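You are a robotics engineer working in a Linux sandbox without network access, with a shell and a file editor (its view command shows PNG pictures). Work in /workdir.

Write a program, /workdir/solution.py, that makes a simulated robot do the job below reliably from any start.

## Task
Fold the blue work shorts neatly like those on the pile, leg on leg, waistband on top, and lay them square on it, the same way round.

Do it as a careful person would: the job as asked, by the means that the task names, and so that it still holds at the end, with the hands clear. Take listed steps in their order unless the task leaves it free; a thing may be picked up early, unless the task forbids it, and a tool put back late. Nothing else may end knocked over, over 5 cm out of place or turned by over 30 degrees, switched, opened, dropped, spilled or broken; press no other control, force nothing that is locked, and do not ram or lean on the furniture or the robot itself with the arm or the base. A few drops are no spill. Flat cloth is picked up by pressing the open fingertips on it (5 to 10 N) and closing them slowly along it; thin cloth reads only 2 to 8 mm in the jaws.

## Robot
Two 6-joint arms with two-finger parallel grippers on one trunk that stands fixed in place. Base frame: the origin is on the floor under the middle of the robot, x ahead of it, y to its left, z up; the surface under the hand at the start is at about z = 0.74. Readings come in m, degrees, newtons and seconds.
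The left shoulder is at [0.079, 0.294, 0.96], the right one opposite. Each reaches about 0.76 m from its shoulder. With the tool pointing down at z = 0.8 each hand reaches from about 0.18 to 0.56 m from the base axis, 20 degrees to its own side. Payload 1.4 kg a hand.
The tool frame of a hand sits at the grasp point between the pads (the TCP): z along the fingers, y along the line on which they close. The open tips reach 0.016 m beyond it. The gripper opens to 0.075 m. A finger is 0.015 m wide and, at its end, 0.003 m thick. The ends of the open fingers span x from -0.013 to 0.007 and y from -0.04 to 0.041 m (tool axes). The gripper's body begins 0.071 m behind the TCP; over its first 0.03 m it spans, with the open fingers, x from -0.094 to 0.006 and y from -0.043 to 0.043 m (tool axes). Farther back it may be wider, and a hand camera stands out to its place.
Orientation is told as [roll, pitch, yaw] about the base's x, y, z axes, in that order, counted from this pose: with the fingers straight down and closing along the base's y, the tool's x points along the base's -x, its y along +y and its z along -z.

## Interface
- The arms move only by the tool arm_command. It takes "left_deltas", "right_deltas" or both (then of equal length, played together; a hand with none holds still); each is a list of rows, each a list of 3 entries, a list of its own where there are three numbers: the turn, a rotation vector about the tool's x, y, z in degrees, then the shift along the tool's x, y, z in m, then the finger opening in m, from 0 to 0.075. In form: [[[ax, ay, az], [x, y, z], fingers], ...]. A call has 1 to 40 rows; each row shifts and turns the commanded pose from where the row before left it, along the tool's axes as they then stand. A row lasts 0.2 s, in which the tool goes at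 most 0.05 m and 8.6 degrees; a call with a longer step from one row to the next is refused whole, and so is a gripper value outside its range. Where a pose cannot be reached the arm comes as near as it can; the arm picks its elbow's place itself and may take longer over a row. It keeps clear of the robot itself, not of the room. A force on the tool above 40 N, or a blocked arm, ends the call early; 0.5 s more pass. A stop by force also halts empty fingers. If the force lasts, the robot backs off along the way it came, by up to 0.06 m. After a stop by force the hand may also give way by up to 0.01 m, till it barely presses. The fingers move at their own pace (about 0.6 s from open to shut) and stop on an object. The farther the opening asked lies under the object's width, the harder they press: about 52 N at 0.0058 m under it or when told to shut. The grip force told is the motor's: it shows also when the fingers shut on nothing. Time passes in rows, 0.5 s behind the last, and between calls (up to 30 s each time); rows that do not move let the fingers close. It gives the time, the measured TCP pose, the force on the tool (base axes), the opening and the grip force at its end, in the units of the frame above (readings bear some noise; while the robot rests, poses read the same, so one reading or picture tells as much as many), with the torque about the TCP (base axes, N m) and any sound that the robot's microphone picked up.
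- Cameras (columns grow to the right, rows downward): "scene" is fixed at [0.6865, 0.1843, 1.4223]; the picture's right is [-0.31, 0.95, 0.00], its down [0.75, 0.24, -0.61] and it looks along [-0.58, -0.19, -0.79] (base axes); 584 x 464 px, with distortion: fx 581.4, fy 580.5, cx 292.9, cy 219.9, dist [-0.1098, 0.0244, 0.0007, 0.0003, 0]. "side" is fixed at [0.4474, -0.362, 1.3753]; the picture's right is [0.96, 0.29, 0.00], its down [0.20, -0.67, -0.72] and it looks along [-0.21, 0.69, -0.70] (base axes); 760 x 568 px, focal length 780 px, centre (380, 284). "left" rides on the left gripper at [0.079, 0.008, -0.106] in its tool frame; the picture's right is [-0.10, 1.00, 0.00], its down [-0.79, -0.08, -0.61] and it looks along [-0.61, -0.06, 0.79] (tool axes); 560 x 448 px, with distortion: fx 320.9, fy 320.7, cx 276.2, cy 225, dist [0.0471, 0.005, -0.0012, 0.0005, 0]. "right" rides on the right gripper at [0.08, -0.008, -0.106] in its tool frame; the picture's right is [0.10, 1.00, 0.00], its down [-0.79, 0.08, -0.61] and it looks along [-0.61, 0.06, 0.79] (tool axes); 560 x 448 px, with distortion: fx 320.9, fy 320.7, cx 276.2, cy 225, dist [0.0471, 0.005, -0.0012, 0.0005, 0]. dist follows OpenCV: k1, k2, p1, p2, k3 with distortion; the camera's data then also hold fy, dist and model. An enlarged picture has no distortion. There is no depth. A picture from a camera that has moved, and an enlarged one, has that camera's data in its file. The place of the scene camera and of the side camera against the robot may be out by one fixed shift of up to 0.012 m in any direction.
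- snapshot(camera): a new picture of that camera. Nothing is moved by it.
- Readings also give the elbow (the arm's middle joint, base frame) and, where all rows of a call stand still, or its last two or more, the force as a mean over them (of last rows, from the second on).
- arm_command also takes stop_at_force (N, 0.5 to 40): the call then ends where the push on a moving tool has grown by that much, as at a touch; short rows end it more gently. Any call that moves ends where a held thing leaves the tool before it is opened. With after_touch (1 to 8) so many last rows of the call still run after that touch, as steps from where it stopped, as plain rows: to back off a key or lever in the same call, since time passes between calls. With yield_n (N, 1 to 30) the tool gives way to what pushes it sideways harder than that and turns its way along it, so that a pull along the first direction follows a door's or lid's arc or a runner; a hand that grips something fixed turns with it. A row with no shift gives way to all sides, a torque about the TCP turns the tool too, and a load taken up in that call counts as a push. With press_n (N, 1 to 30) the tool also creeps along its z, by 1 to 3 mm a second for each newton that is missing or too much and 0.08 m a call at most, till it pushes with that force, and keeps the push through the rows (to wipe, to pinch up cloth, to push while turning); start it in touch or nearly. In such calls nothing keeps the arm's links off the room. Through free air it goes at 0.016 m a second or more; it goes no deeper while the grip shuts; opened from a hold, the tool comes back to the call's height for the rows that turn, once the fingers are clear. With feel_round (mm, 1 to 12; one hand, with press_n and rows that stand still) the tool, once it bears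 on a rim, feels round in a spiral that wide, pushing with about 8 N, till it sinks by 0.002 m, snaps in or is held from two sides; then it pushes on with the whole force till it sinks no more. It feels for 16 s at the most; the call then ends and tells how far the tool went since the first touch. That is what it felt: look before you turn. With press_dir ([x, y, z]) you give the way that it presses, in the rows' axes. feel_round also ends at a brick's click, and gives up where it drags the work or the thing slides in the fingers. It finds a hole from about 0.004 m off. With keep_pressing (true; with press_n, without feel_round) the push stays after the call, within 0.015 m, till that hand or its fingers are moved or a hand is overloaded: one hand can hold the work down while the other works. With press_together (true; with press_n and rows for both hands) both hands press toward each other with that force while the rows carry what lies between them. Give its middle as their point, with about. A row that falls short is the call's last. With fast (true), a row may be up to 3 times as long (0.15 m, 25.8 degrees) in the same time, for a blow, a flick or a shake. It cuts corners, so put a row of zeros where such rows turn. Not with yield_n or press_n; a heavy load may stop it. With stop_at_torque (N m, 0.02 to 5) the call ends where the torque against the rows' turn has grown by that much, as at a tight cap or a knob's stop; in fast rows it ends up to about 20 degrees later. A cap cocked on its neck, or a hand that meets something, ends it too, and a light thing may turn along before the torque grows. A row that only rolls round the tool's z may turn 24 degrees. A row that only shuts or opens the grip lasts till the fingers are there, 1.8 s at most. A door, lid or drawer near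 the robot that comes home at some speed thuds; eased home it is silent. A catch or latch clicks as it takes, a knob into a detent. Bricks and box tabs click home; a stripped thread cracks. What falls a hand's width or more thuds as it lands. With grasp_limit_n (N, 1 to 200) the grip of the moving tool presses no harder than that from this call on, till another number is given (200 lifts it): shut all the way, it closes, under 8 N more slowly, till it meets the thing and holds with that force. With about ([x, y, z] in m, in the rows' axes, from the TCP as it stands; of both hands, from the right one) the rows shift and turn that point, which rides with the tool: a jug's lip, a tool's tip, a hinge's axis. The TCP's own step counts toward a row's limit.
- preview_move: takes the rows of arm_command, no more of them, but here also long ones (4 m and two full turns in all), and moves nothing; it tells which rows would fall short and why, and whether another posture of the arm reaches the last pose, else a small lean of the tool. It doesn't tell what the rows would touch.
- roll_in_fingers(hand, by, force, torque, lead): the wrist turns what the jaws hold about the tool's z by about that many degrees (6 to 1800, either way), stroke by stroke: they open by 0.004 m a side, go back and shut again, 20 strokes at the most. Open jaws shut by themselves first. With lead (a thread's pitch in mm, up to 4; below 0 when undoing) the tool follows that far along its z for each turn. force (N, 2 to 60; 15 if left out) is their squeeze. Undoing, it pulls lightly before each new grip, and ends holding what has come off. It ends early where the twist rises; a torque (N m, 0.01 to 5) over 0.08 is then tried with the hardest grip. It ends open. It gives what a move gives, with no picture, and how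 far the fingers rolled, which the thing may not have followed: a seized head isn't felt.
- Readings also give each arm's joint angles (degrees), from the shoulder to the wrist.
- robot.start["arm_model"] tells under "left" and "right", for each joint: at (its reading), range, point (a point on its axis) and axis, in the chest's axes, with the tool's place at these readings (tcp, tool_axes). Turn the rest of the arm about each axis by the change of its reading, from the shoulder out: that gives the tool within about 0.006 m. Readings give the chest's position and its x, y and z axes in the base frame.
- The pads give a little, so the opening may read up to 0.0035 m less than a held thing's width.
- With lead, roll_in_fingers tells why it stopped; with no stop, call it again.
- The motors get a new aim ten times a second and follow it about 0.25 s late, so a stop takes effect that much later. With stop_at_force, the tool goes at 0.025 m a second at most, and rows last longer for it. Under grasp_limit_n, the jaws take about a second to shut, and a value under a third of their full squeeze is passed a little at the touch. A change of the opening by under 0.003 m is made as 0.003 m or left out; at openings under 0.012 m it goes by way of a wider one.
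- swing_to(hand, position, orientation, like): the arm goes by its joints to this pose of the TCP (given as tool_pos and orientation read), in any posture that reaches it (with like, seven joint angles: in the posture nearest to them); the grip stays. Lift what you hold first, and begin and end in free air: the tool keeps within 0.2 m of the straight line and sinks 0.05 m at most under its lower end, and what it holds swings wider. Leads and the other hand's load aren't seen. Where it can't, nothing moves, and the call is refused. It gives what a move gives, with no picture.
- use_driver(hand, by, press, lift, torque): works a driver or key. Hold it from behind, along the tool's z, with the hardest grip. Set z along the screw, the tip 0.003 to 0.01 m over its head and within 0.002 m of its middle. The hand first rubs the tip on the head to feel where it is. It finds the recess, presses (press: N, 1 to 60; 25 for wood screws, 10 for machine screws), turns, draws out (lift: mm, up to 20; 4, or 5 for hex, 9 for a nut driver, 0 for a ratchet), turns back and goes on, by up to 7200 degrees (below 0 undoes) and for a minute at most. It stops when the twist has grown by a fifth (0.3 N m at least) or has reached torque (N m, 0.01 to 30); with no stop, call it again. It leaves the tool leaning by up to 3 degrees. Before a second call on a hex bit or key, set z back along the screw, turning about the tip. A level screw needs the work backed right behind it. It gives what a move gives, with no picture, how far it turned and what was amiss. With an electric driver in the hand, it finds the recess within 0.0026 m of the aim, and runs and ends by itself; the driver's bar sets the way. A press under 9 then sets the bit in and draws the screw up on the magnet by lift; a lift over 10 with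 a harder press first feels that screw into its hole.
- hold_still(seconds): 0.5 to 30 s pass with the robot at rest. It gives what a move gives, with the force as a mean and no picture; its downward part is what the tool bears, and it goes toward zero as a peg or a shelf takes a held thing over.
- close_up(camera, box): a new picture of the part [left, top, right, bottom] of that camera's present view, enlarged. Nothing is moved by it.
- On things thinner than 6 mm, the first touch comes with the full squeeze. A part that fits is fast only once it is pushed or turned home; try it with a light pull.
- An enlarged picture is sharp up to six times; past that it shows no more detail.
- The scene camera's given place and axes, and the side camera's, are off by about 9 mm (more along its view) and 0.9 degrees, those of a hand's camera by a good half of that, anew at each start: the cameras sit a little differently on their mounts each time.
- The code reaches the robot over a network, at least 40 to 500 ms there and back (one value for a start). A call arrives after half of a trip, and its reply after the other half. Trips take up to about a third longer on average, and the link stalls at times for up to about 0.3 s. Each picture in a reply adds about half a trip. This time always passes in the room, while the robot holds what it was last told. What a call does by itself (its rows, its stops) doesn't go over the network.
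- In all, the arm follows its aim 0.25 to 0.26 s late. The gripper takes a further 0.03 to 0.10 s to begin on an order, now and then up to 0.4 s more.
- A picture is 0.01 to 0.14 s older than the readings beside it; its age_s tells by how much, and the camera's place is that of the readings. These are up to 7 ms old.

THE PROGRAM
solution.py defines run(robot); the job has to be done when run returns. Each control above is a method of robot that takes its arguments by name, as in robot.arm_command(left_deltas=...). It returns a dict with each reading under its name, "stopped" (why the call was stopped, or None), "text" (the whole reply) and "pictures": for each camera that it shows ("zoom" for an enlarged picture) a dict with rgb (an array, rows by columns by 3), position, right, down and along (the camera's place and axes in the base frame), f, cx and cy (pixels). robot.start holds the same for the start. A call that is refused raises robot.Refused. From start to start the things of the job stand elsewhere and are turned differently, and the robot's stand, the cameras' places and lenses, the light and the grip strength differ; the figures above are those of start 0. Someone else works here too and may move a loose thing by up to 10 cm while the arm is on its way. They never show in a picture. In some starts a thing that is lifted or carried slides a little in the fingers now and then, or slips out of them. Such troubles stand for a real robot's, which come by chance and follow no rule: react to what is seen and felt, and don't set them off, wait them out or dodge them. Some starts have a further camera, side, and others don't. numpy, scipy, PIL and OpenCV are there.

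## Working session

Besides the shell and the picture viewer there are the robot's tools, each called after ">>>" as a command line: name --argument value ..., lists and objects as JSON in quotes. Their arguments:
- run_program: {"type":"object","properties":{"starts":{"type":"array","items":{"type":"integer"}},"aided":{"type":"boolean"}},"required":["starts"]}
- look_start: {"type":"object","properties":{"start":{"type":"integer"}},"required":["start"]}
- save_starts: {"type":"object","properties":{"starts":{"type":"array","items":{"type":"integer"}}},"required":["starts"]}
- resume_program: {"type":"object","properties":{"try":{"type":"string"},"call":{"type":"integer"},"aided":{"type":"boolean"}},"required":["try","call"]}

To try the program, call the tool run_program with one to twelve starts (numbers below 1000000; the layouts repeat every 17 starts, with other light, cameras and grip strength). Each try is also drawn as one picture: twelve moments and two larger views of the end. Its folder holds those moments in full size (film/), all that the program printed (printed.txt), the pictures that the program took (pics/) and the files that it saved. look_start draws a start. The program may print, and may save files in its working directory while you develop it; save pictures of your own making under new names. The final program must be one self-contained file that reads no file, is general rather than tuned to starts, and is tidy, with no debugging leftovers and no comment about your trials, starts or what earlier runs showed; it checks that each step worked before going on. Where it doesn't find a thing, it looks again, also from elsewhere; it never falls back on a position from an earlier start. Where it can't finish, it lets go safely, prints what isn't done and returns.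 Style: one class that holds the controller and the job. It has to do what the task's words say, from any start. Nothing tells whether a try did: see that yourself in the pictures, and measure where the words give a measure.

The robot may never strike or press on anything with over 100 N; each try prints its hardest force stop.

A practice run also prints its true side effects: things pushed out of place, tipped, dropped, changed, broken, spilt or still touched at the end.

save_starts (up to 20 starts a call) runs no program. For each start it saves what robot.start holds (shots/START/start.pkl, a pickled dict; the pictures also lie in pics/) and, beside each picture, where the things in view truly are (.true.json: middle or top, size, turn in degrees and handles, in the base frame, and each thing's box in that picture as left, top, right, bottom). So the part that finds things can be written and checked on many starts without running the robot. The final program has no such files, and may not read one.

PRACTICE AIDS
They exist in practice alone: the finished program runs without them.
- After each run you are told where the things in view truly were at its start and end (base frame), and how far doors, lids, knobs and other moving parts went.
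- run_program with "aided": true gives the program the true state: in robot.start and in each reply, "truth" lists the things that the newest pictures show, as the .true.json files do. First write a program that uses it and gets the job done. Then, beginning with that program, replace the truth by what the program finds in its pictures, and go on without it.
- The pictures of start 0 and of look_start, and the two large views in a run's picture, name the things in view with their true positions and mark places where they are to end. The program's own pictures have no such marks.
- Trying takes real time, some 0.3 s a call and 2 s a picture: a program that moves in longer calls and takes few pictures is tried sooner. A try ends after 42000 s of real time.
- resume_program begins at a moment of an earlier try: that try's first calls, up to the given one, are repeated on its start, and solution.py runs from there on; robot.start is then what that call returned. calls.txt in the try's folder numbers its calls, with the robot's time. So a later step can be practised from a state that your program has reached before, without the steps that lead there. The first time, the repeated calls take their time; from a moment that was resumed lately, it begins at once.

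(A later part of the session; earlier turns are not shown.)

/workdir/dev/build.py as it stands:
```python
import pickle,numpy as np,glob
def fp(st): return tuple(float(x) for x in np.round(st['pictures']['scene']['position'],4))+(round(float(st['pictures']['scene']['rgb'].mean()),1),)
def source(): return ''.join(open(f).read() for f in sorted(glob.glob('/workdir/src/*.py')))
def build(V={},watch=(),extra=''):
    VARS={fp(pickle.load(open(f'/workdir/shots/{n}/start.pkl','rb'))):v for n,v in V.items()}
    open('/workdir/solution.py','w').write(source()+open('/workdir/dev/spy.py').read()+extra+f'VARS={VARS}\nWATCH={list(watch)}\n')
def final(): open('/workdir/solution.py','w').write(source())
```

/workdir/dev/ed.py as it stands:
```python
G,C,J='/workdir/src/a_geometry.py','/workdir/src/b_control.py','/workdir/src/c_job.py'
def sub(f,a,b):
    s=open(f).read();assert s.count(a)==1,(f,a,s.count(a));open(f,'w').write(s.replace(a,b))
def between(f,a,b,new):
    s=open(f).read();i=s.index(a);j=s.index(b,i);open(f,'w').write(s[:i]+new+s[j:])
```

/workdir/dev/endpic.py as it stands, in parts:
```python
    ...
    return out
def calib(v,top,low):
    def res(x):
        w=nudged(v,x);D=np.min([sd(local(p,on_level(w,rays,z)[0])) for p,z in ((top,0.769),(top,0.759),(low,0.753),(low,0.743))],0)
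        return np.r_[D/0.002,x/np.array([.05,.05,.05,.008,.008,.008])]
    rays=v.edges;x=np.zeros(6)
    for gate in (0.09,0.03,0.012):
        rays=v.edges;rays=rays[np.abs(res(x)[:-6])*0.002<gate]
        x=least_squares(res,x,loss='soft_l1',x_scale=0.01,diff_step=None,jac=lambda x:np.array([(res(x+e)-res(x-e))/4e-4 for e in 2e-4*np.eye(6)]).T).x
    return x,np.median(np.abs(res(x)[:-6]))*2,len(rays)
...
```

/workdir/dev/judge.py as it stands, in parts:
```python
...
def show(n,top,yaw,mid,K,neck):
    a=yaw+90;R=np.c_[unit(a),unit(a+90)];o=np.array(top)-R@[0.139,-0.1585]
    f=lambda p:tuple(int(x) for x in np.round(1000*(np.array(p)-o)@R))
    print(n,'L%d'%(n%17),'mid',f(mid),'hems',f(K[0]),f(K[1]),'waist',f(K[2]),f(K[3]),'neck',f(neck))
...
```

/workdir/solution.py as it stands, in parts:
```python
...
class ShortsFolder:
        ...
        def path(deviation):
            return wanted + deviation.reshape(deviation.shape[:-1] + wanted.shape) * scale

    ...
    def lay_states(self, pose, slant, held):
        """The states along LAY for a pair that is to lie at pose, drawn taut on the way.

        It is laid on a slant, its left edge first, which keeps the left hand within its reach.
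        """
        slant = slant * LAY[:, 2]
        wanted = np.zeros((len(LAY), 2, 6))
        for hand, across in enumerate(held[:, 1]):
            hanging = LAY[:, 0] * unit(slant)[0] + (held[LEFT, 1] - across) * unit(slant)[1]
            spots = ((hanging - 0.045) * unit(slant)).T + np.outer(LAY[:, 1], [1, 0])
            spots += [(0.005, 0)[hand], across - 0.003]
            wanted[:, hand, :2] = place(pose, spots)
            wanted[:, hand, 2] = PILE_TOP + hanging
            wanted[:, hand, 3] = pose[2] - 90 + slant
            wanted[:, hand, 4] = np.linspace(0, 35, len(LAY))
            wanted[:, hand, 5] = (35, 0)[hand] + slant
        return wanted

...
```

```bash
cd /workdir; python3 - <<'E'
import sys;sys.path.insert(0,'dev')
from ed import *
sub(J,"            spots += [(0.005, 0)[hand], across - 0.003]\n","            # The thick left end of the fold bulges toward the robot, so it is laid farther off.\n            spots += [(0.005, 0)[hand], across - 0.003]\n")
from build import *
final()
E
cp -r src dev/src_031; cp solution.py dev/solution_031.py; diff solution.py dev/solution_029.py; awk 'length>100' solution.py | wc -l; python3 -c "import solution"; rm -rf __pycache__; md5sum solution.py
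```

```text
865c865
<         short = np.array([[0.012, 0.011], [-0.012, 0.025 + 0.0006 * self.now()[RIGHT, 5]]])
---
>         short = np.array([[0.012, 0.011], [-0.012, 0.019 + 0.0006 * self.now()[RIGHT, 5]]])
954,955c954
<             # The thick left end of the fold bulges toward the robot, so it is laid farther off.
<             spots += [(0.005, 0)[hand], across - 0.003]
---
>             spots[:, 1] += across - 0.003
0
75b21cfbcbe77607beee0d99c3fa56a9  solution.py
```

>>> run_program --starts '[1024,1025,1026,1027,1028,1029,1030,1031,1032,1033,1034,1035]'

```text
start 1024: the program ran to its end; ended at 219 s after 133 calls; force stops 0; side effects: none; picture: runs/031_start1024/film.png
truly, at the start (base frame, m): blue work shorts middle [0.433, -0.11, 0.743], its own corners (two of the hem, then the upper outer ends) [[0.195, 0.207, 0.746], [0.195, -0.427, 0.746], [0.675, -0.308, 0.747], [0.674, 0.085, 0.751]], the middle of its top edge [0.675, -0.11, 0.742], 100% lying open; yellow duster middle [0.342, 0.358, 0.756], its own corners [[0.371, 0.33, 0.743], [0.343, 0.224, 0.741], [0.267, 0.376, 0.766], [0.403, 0.457, 0.741]], 28% lying open
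truly, at the end (base frame, m): blue work shorts middle [0.389, -0.596, 0.782], its own corners (two of the hem, then the upper outer ends) [[0.43, -0.709, 0.774], [0.464, -0.779, 0.754], [0.535, -0.668, 0.775], [0.534, -0.627, 0.801]], the middle of its top edge [0.526, -0.469, 0.774], 31% lying open; folded blue shorts middle [0.406, -0.617, 0.764], turned -92.0 degrees; yellow duster middle [0.342, 0.358, 0.756], its own corners [[0.371, 0.33, 0.743], [0.343, 0.224, 0.741], [0.267, 0.376, 0.766], [0.403, 0.457, 0.741]], 28% lying open; folded blue shorts middle [0.412, -0.611, 0.748], turned -94.0 degrees; red sealant bottle middle [0.203, 0.544, 0.775], turned 22.0 degrees; black caddy middle [0.385, 0.66, 0.753], turned 0.0 degrees; purple threadlocker bottle middle [0.203, 0.602, 0.775], turned 22.0 degrees; yellow oil bottle middle [0.203, 0.66, 0.779], turned 22.0 degrees

start 1025: the program ran to its end; ended at 255 s after 148 calls; force stops 0; side effects: none; picture: runs/031_start1025/film.png
truly, at the start (base frame, m): blue work shorts middle [0.433, 0.09, 0.743], its own corners (two of the hem, then the upper outer ends) [[0.195, 0.407, 0.746], [0.195, -0.227, 0.746], [0.675, -0.108, 0.747], [0.674, 0.285, 0.751]], the middle of its top edge [0.675, 0.09, 0.742], 100% lying open; folded blue shorts middle [0.342, -0.403, 0.764], turned -84.0 degrees; folded blue shorts middle [0.347, -0.396, 0.748], turned -87.0 degrees; yellow duster middle [0.342, 0.558, 0.756], its own corners [[0.371, 0.53, 0.743], [0.343, 0.424, 0.741], [0.268, 0.576, 0.766], [0.403, 0.657, 0.741]], 28% lying open
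truly, at the end (base frame, m): blue work shorts middle [0.332, -0.387, 0.781], its own corners (two of the hem, then the upper outer ends) [[0.378, -0.548, 0.773], [0.428, -0.558, 0.766], [0.5, -0.418, 0.776], [0.483, -0.419, 0.8]], the middle of its top edge [0.466, -0.234, 0.788], 32% lying open; folded blue shorts middle [0.342, -0.403, 0.764], turned -85.0 degrees; folded blue shorts middle [0.347, -0.396, 0.748], turned -87.0 degrees; yellow duster middle [0.342, 0.558, 0.756], its own corners [[0.371, 0.53, 0.743], [0.343, 0.424, 0.741], [0.268, 0.576, 0.766], [0.403, 0.657, 0.741]], 28% lying open

start 1026: the program ran to its end; ended at 245 s after 160 calls; force stops 0; side effects: none; picture: runs/031_start1026/film.png
truly, at the start (base frame, m): blue work shorts middle [0.533, 0.09, 0.743], its own corners (two of the hem, then the upper outer ends) [[0.295, 0.407, 0.746], [0.295, -0.227, 0.746], [0.775, -0.108, 0.747], [0.774, 0.285, 0.751]], the middle of its top edge [0.775, 0.09, 0.742], 100% lying open; folded blue shorts middle [0.426, -0.422, 0.764], turned -90.0 degrees; folded blue shorts middle [0.432, -0.416, 0.748], turned -93.0 degrees; yellow duster middle [0.442, 0.558, 0.756], its own corners [[0.471, 0.53, 0.743], [0.443, 0.424, 0.741], [0.367, 0.576, 0.766], [0.503, 0.657, 0.741]], 28% lying open
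truly, at the end (base frame, m): blue work shorts middle [0.414, -0.403, 0.782], its own corners (two of the hem, then the upper outer ends) [[0.433, -0.582, 0.768], [0.51, -0.571, 0.765], [0.574, -0.444, 0.775], [0.569, -0.444, 0.807]], the middle of its top edge [0.558, -0.257, 0.788], 33% lying open; folded blue shorts middle [0.426, -0.422, 0.764], turned -90.0 degrees; folded blue shorts middle [0.432, -0.416, 0.748], turned -93.0 degrees; yellow duster middle [0.442, 0.558, 0.756], its own corners [[0.471, 0.53, 0.743], [0.443, 0.424, 0.741], [0.367, 0.576, 0.766], [0.503, 0.657, 0.741]], 28% lying open

start 1027: the program ran to its end; ended at 224 s after 150 calls; force stops 0; side effects: none; picture: runs/031_start1027/film.png
truly, at the start (base frame, m): blue work shorts middle [0.433, 0.09, 0.743], its own corners (two of the hem, then the upper outer ends) [[0.195, 0.407, 0.746], [0.195, -0.227, 0.746], [0.675, -0.108, 0.747], [0.674, 0.285, 0.751]], the middle of its top edge [0.675, 0.09, 0.742], 100% lying open; yellow duster middle [0.342, 0.558, 0.756], its own corners [[0.371, 0.53, 0.743], [0.343, 0.424, 0.741], [0.268, 0.576, 0.766], [0.403, 0.657, 0.741]], 28% lying open; folded blue shorts middle [0.407, -0.406, 0.764], turned -89.0 degrees; folded blue shorts middle [0.412, -0.4, 0.748], turned -91.0 degrees
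truly, at the end (base frame, m): blue work shorts middle [0.394, -0.392, 0.782], its own corners (two of the hem, then the upper outer ends) [[0.432, -0.57, 0.767], [0.463, -0.577, 0.77], [0.556, -0.457, 0.776], [0.549, -0.428, 0.8]], the middle of its top edge [0.555, -0.259, 0.778], 33% lying open; folded blue shorts middle [0.406, -0.406, 0.764], turned -89.0 degrees; folded blue shorts middle [0.412, -0.4, 0.748], turned -91.0 degrees

start 1028: the program ran to its end; ended at 256 s after 159 calls; force stops 0; side effects: none; picture: runs/031_start1028/film.png
truly, at the start (base frame, m): blue work shorts middle [0.433, 0.04, 0.743], its own corners (two of the hem, then the upper outer ends) [[0.195, 0.357, 0.746], [0.195, -0.277, 0.746], [0.675, -0.158, 0.747], [0.674, 0.235, 0.751]], the middle of its top edge [0.675, 0.04, 0.742], 100% lying open; yellow duster middle [0.342, 0.508, 0.756], its own corners [[0.371, 0.48, 0.743], [0.343, 0.374, 0.741], [0.267, 0.526, 0.766], [0.403, 0.607, 0.741]], 28% lying open
truly, at the end (base frame, m): blue work shorts middle [0.406, -0.435, 0.781], its own corners (two of the hem, then the upper outer ends) [[0.432, -0.602, 0.773], [0.473, -0.617, 0.77], [0.567, -0.472, 0.774], [0.544, -0.498, 0.792]], the middle of its top edge [0.555, -0.306, 0.796], 32% lying open; folded blue shorts middle [0.416, -0.457, 0.764], turned -93.0 degrees; folded blue shorts middle [0.422, -0.451, 0.748], turned -95.0 degrees; yellow duster middle [0.342, 0.508, 0.756], its own corners [[0.371, 0.48, 0.743], [0.343, 0.374, 0.741], [0.267, 0.526, 0.766], [0.403, 0.607, 0.741]], 28% lying open

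start 1029: the program ran to its end; ended at 207 s after 151 calls; force stops 0; side effects: none; picture: runs/031_start1029/film.png
truly, at the start (base frame, m): blue work shorts middle [0.483, 0.09, 0.743], its own corners (two of the hem, then the upper outer ends) [[0.245, 0.407, 0.746], [0.245, -0.227, 0.746], [0.725, -0.108, 0.747], [0.724, 0.285, 0.751]], the middle of its top edge [0.725, 0.09, 0.742], 100% lying open; yellow duster middle [0.392, 0.558, 0.756], its own corners [[0.421, 0.53, 0.743], [0.393, 0.424, 0.741], [0.317, 0.576, 0.766], [0.453, 0.657, 0.741]], 28% lying open; folded blue shorts middle [0.405, -0.414, 0.764], turned -85.0 degrees; folded blue shorts middle [0.41, -0.407, 0.748], turned -88.0 degrees
truly, at the end (base frame, m): blue work shorts middle [0.394, -0.392, 0.781], its own corners (two of the hem, then the upper outer ends) [[0.455, -0.552, 0.78], [0.492, -0.566, 0.761], [0.553, -0.434, 0.774], [0.537, -0.425, 0.802]], the middle of its top edge [0.526, -0.242, 0.786], 32% lying open; folded blue shorts middle [0.404, -0.414, 0.764], turned -85.0 degrees; folded blue shorts middle [0.41, -0.407, 0.748], turned -88.0 degrees; yellow duster middle [0.392, 0.558, 0.756], its own corners [[0.421, 0.53, 0.743], [0.393, 0.424, 0.741], [0.317, 0.576, 0.766], [0.453, 0.657, 0.741]], 28% lying open

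start 1030: the program ran to its end; ended at 198 s after 148 calls; force stops 0; side effects: none; picture: runs/031_start1030/film.png
truly, at the start (base frame, m): blue work shorts middle [0.483, 0.09, 0.743], its own corners (two of the hem, then the upper outer ends) [[0.245, 0.407, 0.746], [0.245, -0.227, 0.746], [0.725, -0.108, 0.747], [0.724, 0.285, 0.751]], the middle of its top edge [0.725, 0.09, 0.742], 100% lying open; folded blue shorts middle [0.413, -0.411, 0.764], turned -90.0 degrees; folded blue shorts middle [0.418, -0.405, 0.748], turned -92.0 degrees
truly, at the end (base frame, m): blue work shorts middle [0.404, -0.392, 0.781], its own corners (two of the hem, then the upper outer ends) [[0.459, -0.56, 0.773], [0.476, -0.582, 0.765], [0.559, -0.449, 0.777], [0.543, -0.437, 0.801]], the middle of its top edge [0.553, -0.254, 0.784], 32% lying open; folded blue shorts middle [0.412, -0.411, 0.764], turned -90.0 degrees; folded blue shorts middle [0.418, -0.405, 0.748], turned -92.0 degrees; yellow duster middle [0.392, 0.558, 0.756], its own corners [[0.421, 0.53, 0.743], [0.393, 0.424, 0.741], [0.317, 0.576, 0.766], [0.453, 0.657, 0.741]], 28% lying open

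start 1031: the program ran to its end; ended at 201 s after 136 calls; force stops 0; side effects: none; picture: runs/031_start1031/film.png
truly, at the start (base frame, m): blue work shorts middle [0.433, -0.01, 0.743], its own corners (two of the hem, then the upper outer ends) [[0.195, 0.307, 0.746], [0.195, -0.327, 0.746], [0.675, -0.208, 0.747], [0.674, 0.185, 0.751]], the middle of its top edge [0.675, -0.01, 0.742], 100% lying open; folded blue shorts middle [0.394, -0.508, 0.764], turned -94.0 degrees; folded blue shorts middle [0.4, -0.502, 0.748], turned -97.0 degrees; yellow duster middle [0.342, 0.458, 0.756], its own corners [[0.371, 0.43, 0.743], [0.343, 0.324, 0.741], [0.268, 0.476, 0.766], [0.403, 0.557, 0.741]], 28% lying open
truly, at the end (base frame, m): blue work shorts middle [0.379, -0.484, 0.782], its own corners (two of the hem, then the upper outer ends) [[0.403, -0.665, 0.772], [0.429, -0.679, 0.776], [0.536, -0.546, 0.778], [0.52, -0.537, 0.803]], the middle of its top edge [0.538, -0.354, 0.788], 32% lying open; folded blue shorts middle [0.394, -0.508, 0.764], turned -94.0 degrees; folded blue shorts middle [0.4, -0.502, 0.748], turned -97.0 degrees; yellow duster middle [0.342, 0.458, 0.756], its own corners [[0.371, 0.43, 0.743], [0.343, 0.324, 0.741], [0.268, 0.476, 0.766], [0.403, 0.557, 0.741]], 28% lying open; red sealant bottle middle [0.203, 0.644, 0.775], turned 22.0 degrees

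start 1032: the program ran to its end; ended at 250 s after 137 calls; force stops 0; side effects: none; picture: runs/031_start1032/film.png
truly, at the start (base frame, m): blue work shorts middle [0.433, -0.06, 0.743], its own corners (two of the hem, then the upper outer ends) [[0.195, 0.257, 0.746], [0.195, -0.377, 0.746], [0.675, -0.258, 0.747], [0.674, 0.135, 0.751]], the middle of its top edge [0.675, -0.06, 0.742], 100% lying open; yellow duster middle [0.342, 0.408, 0.756], its own corners [[0.371, 0.38, 0.743], [0.343, 0.274, 0.741], [0.268, 0.426, 0.766], [0.403, 0.507, 0.741]], 28% lying open
truly, at the end (base frame, m): blue work shorts middle [0.302, -0.541, 0.781], its own corners (two of the hem, then the upper outer ends) [[0.366, -0.689, 0.773], [0.387, -0.724, 0.773], [0.465, -0.588, 0.778], [0.451, -0.575, 0.802]], the middle of its top edge [0.441, -0.393, 0.78], 32% lying open; folded blue shorts middle [0.331, -0.569, 0.764], turned -86.0 degrees; yellow duster middle [0.342, 0.408, 0.756], its own corners [[0.371, 0.38, 0.743], [0.343, 0.274, 0.741], [0.268, 0.426, 0.766], [0.403, 0.507, 0.741]], 28% lying open; folded blue shorts middle [0.336, -0.563, 0.748], turned -89.0 degrees; red sealant bottle middle [0.203, 0.594, 0.775], turned 22.0 degrees; black caddy middle [0.385, 0.71, 0.753], turned 0.0 degrees; purple threadlocker bottle middle [0.203, 0.652, 0.775], turned 22.0 degrees

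start 1033: the program ran to its end; ended at 238 s after 146 calls; force stops 0; side effects: none; picture: runs/031_start1033/film.png
truly, at the start (base frame, m): blue work shorts middle [0.483, -0.11, 0.743], its own corners (two of the hem, then the upper outer ends) [[0.245, 0.207, 0.746], [0.245, -0.427, 0.746], [0.725, -0.308, 0.747], [0.724, 0.085, 0.751]], the middle of its top edge [0.725, -0.11, 0.742], 100% lying open; yellow duster middle [0.392, 0.358, 0.756], its own corners [[0.421, 0.33, 0.743], [0.393, 0.224, 0.741], [0.318, 0.376, 0.766], [0.453, 0.457, 0.741]], 28% lying open; folded blue shorts middle [0.425, -0.615, 0.764], turned -86.0 degrees; folded blue shorts middle [0.43, -0.609, 0.748], turned -89.0 degrees
truly, at the end (base frame, m): blue work shorts middle [0.412, -0.596, 0.782], its own corners (two of the hem, then the upper outer ends) [[0.462, -0.707, 0.773], [0.489, -0.735, 0.773], [0.566, -0.639, 0.775], [0.55, -0.644, 0.799]], the middle of its top edge [0.549, -0.455, 0.79], 30% lying open; folded blue shorts middle [0.425, -0.615, 0.764], turned -86.0 degrees; yellow duster middle [0.392, 0.358, 0.756], its own corners [[0.421, 0.33, 0.743], [0.393, 0.224, 0.741], [0.318, 0.376, 0.766], [0.453, 0.457, 0.741]], 28% lying open; folded blue shorts middle [0.43, -0.609, 0.748], turned -89.0 degrees

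start 1034: the program ran to its end; ended at 217 s after 135 calls; force stops 0; side effects: none; picture: runs/031_start1034/film.png
truly, at the start (base frame, m): blue work shorts middle [0.433, -0.06, 0.743], its own corners (two of the hem, then the upper outer ends) [[0.195, 0.257, 0.746], [0.195, -0.377, 0.746], [0.675, -0.258, 0.747], [0.674, 0.135, 0.751]], the middle of its top edge [0.675, -0.06, 0.742], 100% lying open; folded blue shorts middle [0.382, -0.551, 0.764], turned -85.0 degrees; folded blue shorts middle [0.387, -0.545, 0.748], turned -87.0 degrees; yellow duster middle [0.342, 0.408, 0.756], its own corners [[0.371, 0.38, 0.743], [0.343, 0.274, 0.741], [0.268, 0.426, 0.766], [0.403, 0.507, 0.741]], 28% lying open
truly, at the end (base frame, m): blue work shorts middle [0.37, -0.525, 0.781], its own corners (two of the hem, then the upper outer ends) [[0.444, -0.688, 0.773], [0.464, -0.698, 0.77], [0.528, -0.559, 0.774], [0.511, -0.57, 0.8]], the middle of its top edge [0.504, -0.38, 0.792], 32% lying open; folded blue shorts middle [0.382, -0.551, 0.764], turned -85.0 degrees; folded blue shorts middle [0.387, -0.545, 0.748], turned -87.0 degrees; yellow duster middle [0.342, 0.408, 0.756], its own corners [[0.371, 0.38, 0.743], [0.343, 0.274, 0.741], [0.268, 0.426, 0.766], [0.403, 0.507, 0.741]], 28% lying open; red sealant bottle middle [0.203, 0.594, 0.775], turned 22.0 degrees; purple threadlocker bottle middle [0.203, 0.652, 0.775], turned 22.0 degrees; black caddy middle [0.385, 0.71, 0.753], turned 0.0 degrees

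start 1035: the program ran to its end; ended at 234 s after 138 calls; force stops 0; side effects: none; picture: runs/031_start1035/film.png
truly, at the start (base frame, m): blue work shorts middle [0.433, -0.01, 0.743], its own corners (two of the hem, then the upper outer ends) [[0.195, 0.307, 0.746], [0.195, -0.327, 0.746], [0.675, -0.208, 0.747], [0.674, 0.185, 0.751]], the middle of its top edge [0.675, -0.01, 0.742], 100% lying open; folded blue shorts middle [0.33, -0.514, 0.764], turned -93.0 degrees; folded blue shorts middle [0.336, -0.509, 0.748], turned -96.0 degrees; yellow duster middle [0.342, 0.458, 0.756], its own corners [[0.371, 0.43, 0.743], [0.343, 0.324, 0.741], [0.268, 0.476, 0.766], [0.403, 0.557, 0.741]], 28% lying open
truly, at the end (base frame, m): blue work shorts middle [0.312, -0.493, 0.781], its own corners (two of the hem, then the upper outer ends) [[0.343, -0.676, 0.77], [0.389, -0.667, 0.768], [0.477, -0.533, 0.775], [0.453, -0.556, 0.795]], the middle of its top edge [0.466, -0.365, 0.797], 33% lying open; folded blue shorts middle [0.33, -0.514, 0.764], turned -93.0 degrees; folded blue shorts middle [0.336, -0.509, 0.748], turned -96.0 degrees; yellow duster middle [0.342, 0.458, 0.756], its own corners [[0.371, 0.43, 0.743], [0.343, 0.324, 0.741], [0.268, 0.476, 0.766], [0.403, 0.557, 0.741]], 28% lying open
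```

```bash
cd /workdir; cat runs/031_*/printed.txt; python3 - <<'E'
import sys;sys.path.insert(0,'dev')
from judge import show;from truths import T
for n,mid,K,neck in [
(1024,(.389,-.596),[(.43,-.709),(.464,-.779),(.535,-.668),(.534,-.627)],(.526,-.469)),
(1025,(.332,-.387),[(.378,-.548),(.428,-.558),(.5,-.418),(.483,-.419)],(.466,-.234)),
(1026,(.414,-.403),[(.433,-.582),(.51,-.571),(.574,-.444),(.569,-.444)],(.558,-.257)),
(1027,(.394,-.392),[(.432,-.57),(.463,-.577),(.556,-.457),(.549,-.428)],(.555,-.259)),
(1028,(.406,-.435),[(.432,-.602),(.473,-.617),(.567,-.472),(.544,-.498)],(.555,-.306)),
(1029,(.394,-.392),[(.455,-.552),(.492,-.566),(.553,-.434),(.537,-.425)],(.526,-.242)),
(1030,(.404,-.392),[(.459,-.56),(.476,-.582),(.559,-.449),(.543,-.437)],(.553,-.254)),
(1031,(.379,-.484),[(.403,-.665),(.429,-.679),(.536,-.546),(.52,-.537)],(.538,-.354)),
(1032,(.302,-.541),[(.366,-.689),(.387,-.724),(.465,-.588),(.451,-.575)],(.441,-.393)),
(1033,(.412,-.596),[(.462,-.707),(.489,-.735),(.566,-.639),(.55,-.644)],(.549,-.455)),
(1034,(.37,-.525),[(.444,-.688),(.464,-.698),(.528,-.559),(.511,-.57)],(.504,-.38)),
(1035,(.312,-.493),[(.343,-.676),(.389,-.667),(.477,-.533),(.453,-.556)],(.466,-.365))]: show(n,*T[n][0],mid,K,neck)
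E
python3 - <<'E'
s=open('/workdir/dev/endpic.py').read()
s=s.replace("def calib(v,top,low):","def calib(v,top,low):\n    best=None\n    for x0 in np.r_[[np.zeros(6)],0.07*np.eye(3,6),-0.07*np.eye(3,6)]:\n        r=calib1(v,top,low,x0)\n        if best is None or r[1]<best[1]: best=r\n        if best[1]<1: break\n    return best\ndef calib1(v,top,low,x0):").replace("rays=v.edges;x=np.zeros(6)","rays=v.edges;x=x0")
open('/workdir/dev/endpic.py','w').write(s)
E
OMP_NUM_THREADS=1 python3 dev/endpic.py 031 1024,1025,1026,1027,1028,1029,1030,1031,1032,1033,1034,1035
```

```text
1024 L4 mid (121, -138) hems (166, -250) (203, -318) waist (270, -205) (267, -164) neck (254, -6)
1025 L5 mid (131, -142) hems (161, -306) (210, -321) waist (295, -189) (278, -188) neck (279, -2)
1026 L6 mid (128, -139) hems (147, -318) (224, -306) waist (288, -180) (283, -180) neck (272, 7)
1027 L7 mid (127, -144) hems (162, -323) (193, -330) waist (288, -212) (282, -183) neck (291, -14)
1028 L8 mid (129, -137) hems (164, -302) (205, -315) waist (292, -166) (270, -193) neck (271, 0)
1029 L9 mid (131, -136) hems (178, -300) (213, -318) waist (286, -191) (271, -181) neck (276, 2)
1030 L10 mid (130, -140) hems (185, -308) (202, -330) waist (285, -197) (269, -185) neck (279, -2)
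1031 L11 mid (122, -136) hems (159, -314) (186, -327) waist (283, -187) (267, -179) neck (272, 5)
1032 L12 mid (112, -129) hems (166, -281) (184, -317) waist (271, -187) (258, -173) neck (261, 9)
1033 L13 mid (127, -139) hems (169, -253) (194, -283) waist (278, -192) (262, -196) neck (274, -8)
1034 L14 mid (129, -132) hems (189, -300) (208, -312) waist (284, -179) (266, -189) neck (275, 1)
1035 L15 mid (120, -138) hems (160, -320) (206, -308) waist (287, -170) (264, -194) neck (267, -3)
031_start1024 calib 0.6mm n=279 beyond far,left,near,right [  8.  13.   6. -10.]
031_start1025 calib 1.9mm n=241 beyond far,left,near,right [19.  3.  3. 13.]
031_start1026 calib 0.7mm n=242 beyond far,left,near,right [ 17.  12.  12. -15.]
031_start1027 calib 0.7mm n=243 beyond far,left,near,right [24.  9.  2. 10.]
031_start1028 calib 0.6mm n=246 beyond far,left,near,right [13. 12.  5. 11.]
031_start1029 calib 1.0mm n=222 beyond far,left,near,right [9. 5. 6. 3.]
031_start1030 calib 1.0mm n=252 beyond far,left,near,right [11.  9.  3.  5.]
031_start1031 calib 0.6mm n=243 beyond far,left,near,right [ 9. 12.  8.  5.]
031_start1032 calib 0.7mm n=275 beyond far,left,near,right [ 2. 14. 23. -8.]
031_start1033 calib 0.7mm n=277 beyond far,left,near,right [12. 15.  0. -8.]
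031_start1034 calib 0.6mm n=249 beyond far,left,near,right [11. 12.  2.  2.]
031_start1035 calib 0.6mm n=249 beyond far,left,near,right [10. 11. 17.  3.]
```

View /workdir/tmp/a.png

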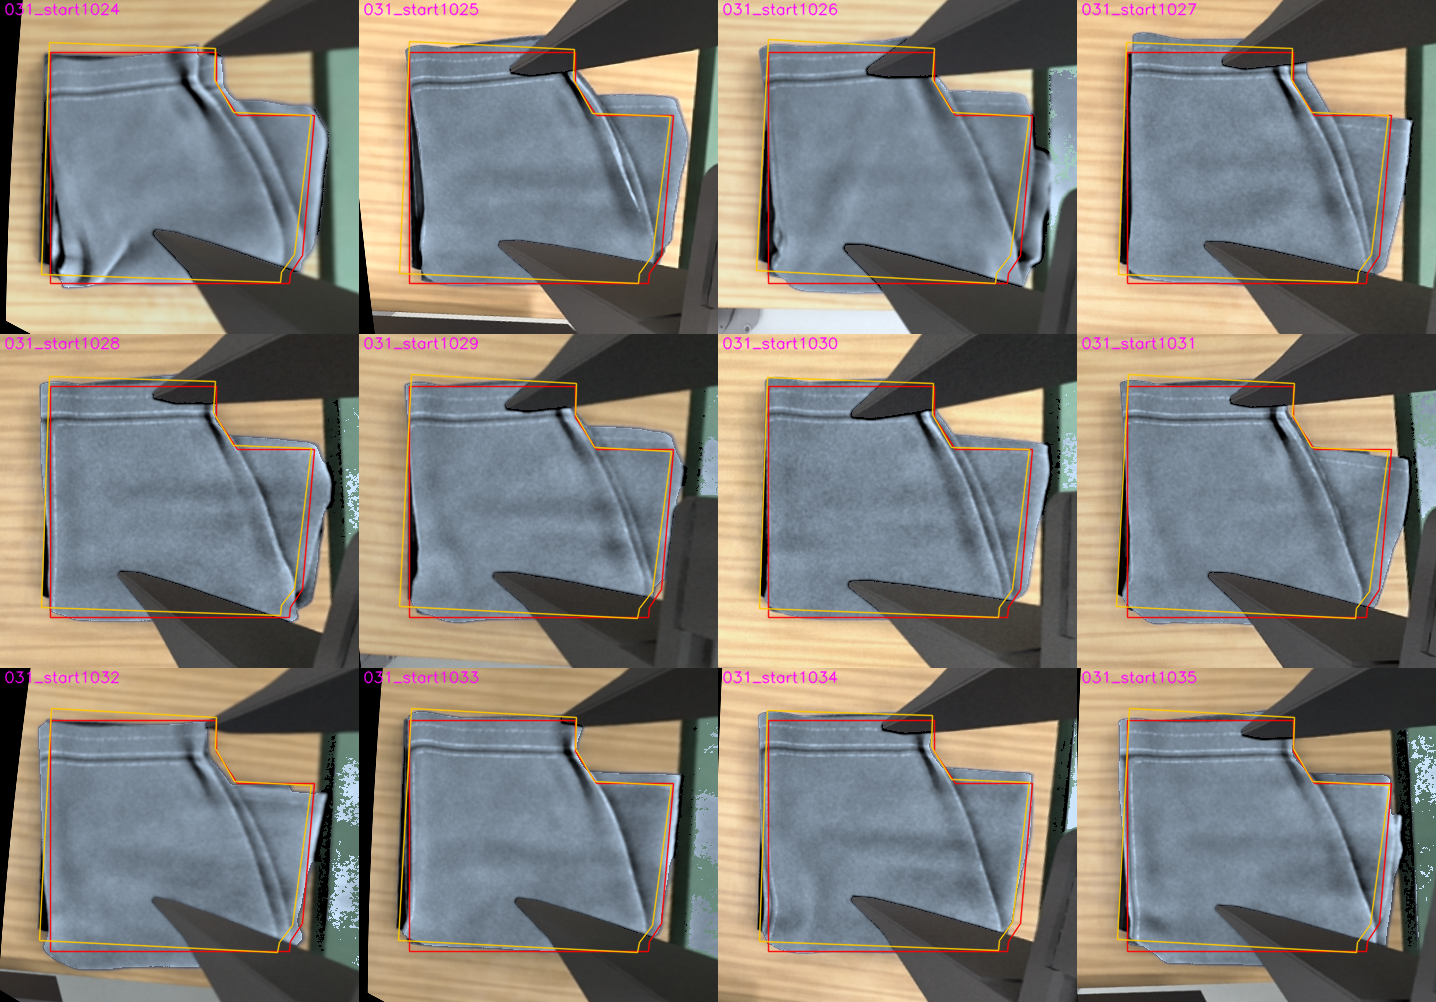

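```bash
cd /workdir; md5sum solution.py dev/solution_031.py; wc solution.py; ls; ls dev | head -100
```

```text
75b21cfbcbe77607beee0d99c3fa56a9  solution.py
75b21cfbcbe77607beee0d99c3fa56a9  dev/solution_031.py
 1092  6551 53913 solution.py
dev
pics
runs
shots
solution.py
src
start0
tmp
tools_mont.py
build.py
bump.py
calib_an.py
cam.py
col.py
col2.py
core.py
crop.py
ctl.py
ctl2.py
dry.sh
e1.py
e2.py
e20.py
e21.py
e22.py
e23.py
e3.py
e4.py
e5.py
e6.py
e7.py
e8.py
ed.py
endpic.py
f1an.py
fake.py
fake2.py
fake3.py
fin.py
fitc.py
fitc2.py
fitc3.py
halfpic.py
hem.py
hem2.py
judge.py
kin.py
kin2.py
laydat.py
layend.py
lib0.py
lib1.py
lp.py
masks.py
mk.py
mont.py
obl.py
oh.py
orth.py
pinch.py
plans.py
plans2.py
resurvey.py
solution_027.py
solution_029.py
solution_031.py
spy.py
src_015
src_016
src_017
src_019
src_023
src_024
src_025
src_026
src_027
src_029
src_031
stage.py
starts.py
top.py
towdat.py
truths.py
v1.py
v2.py
v3.py
v4.py
v5.py
v6.py
v7.py
v8.py
vis1.py
vis2.py
waist.py
```

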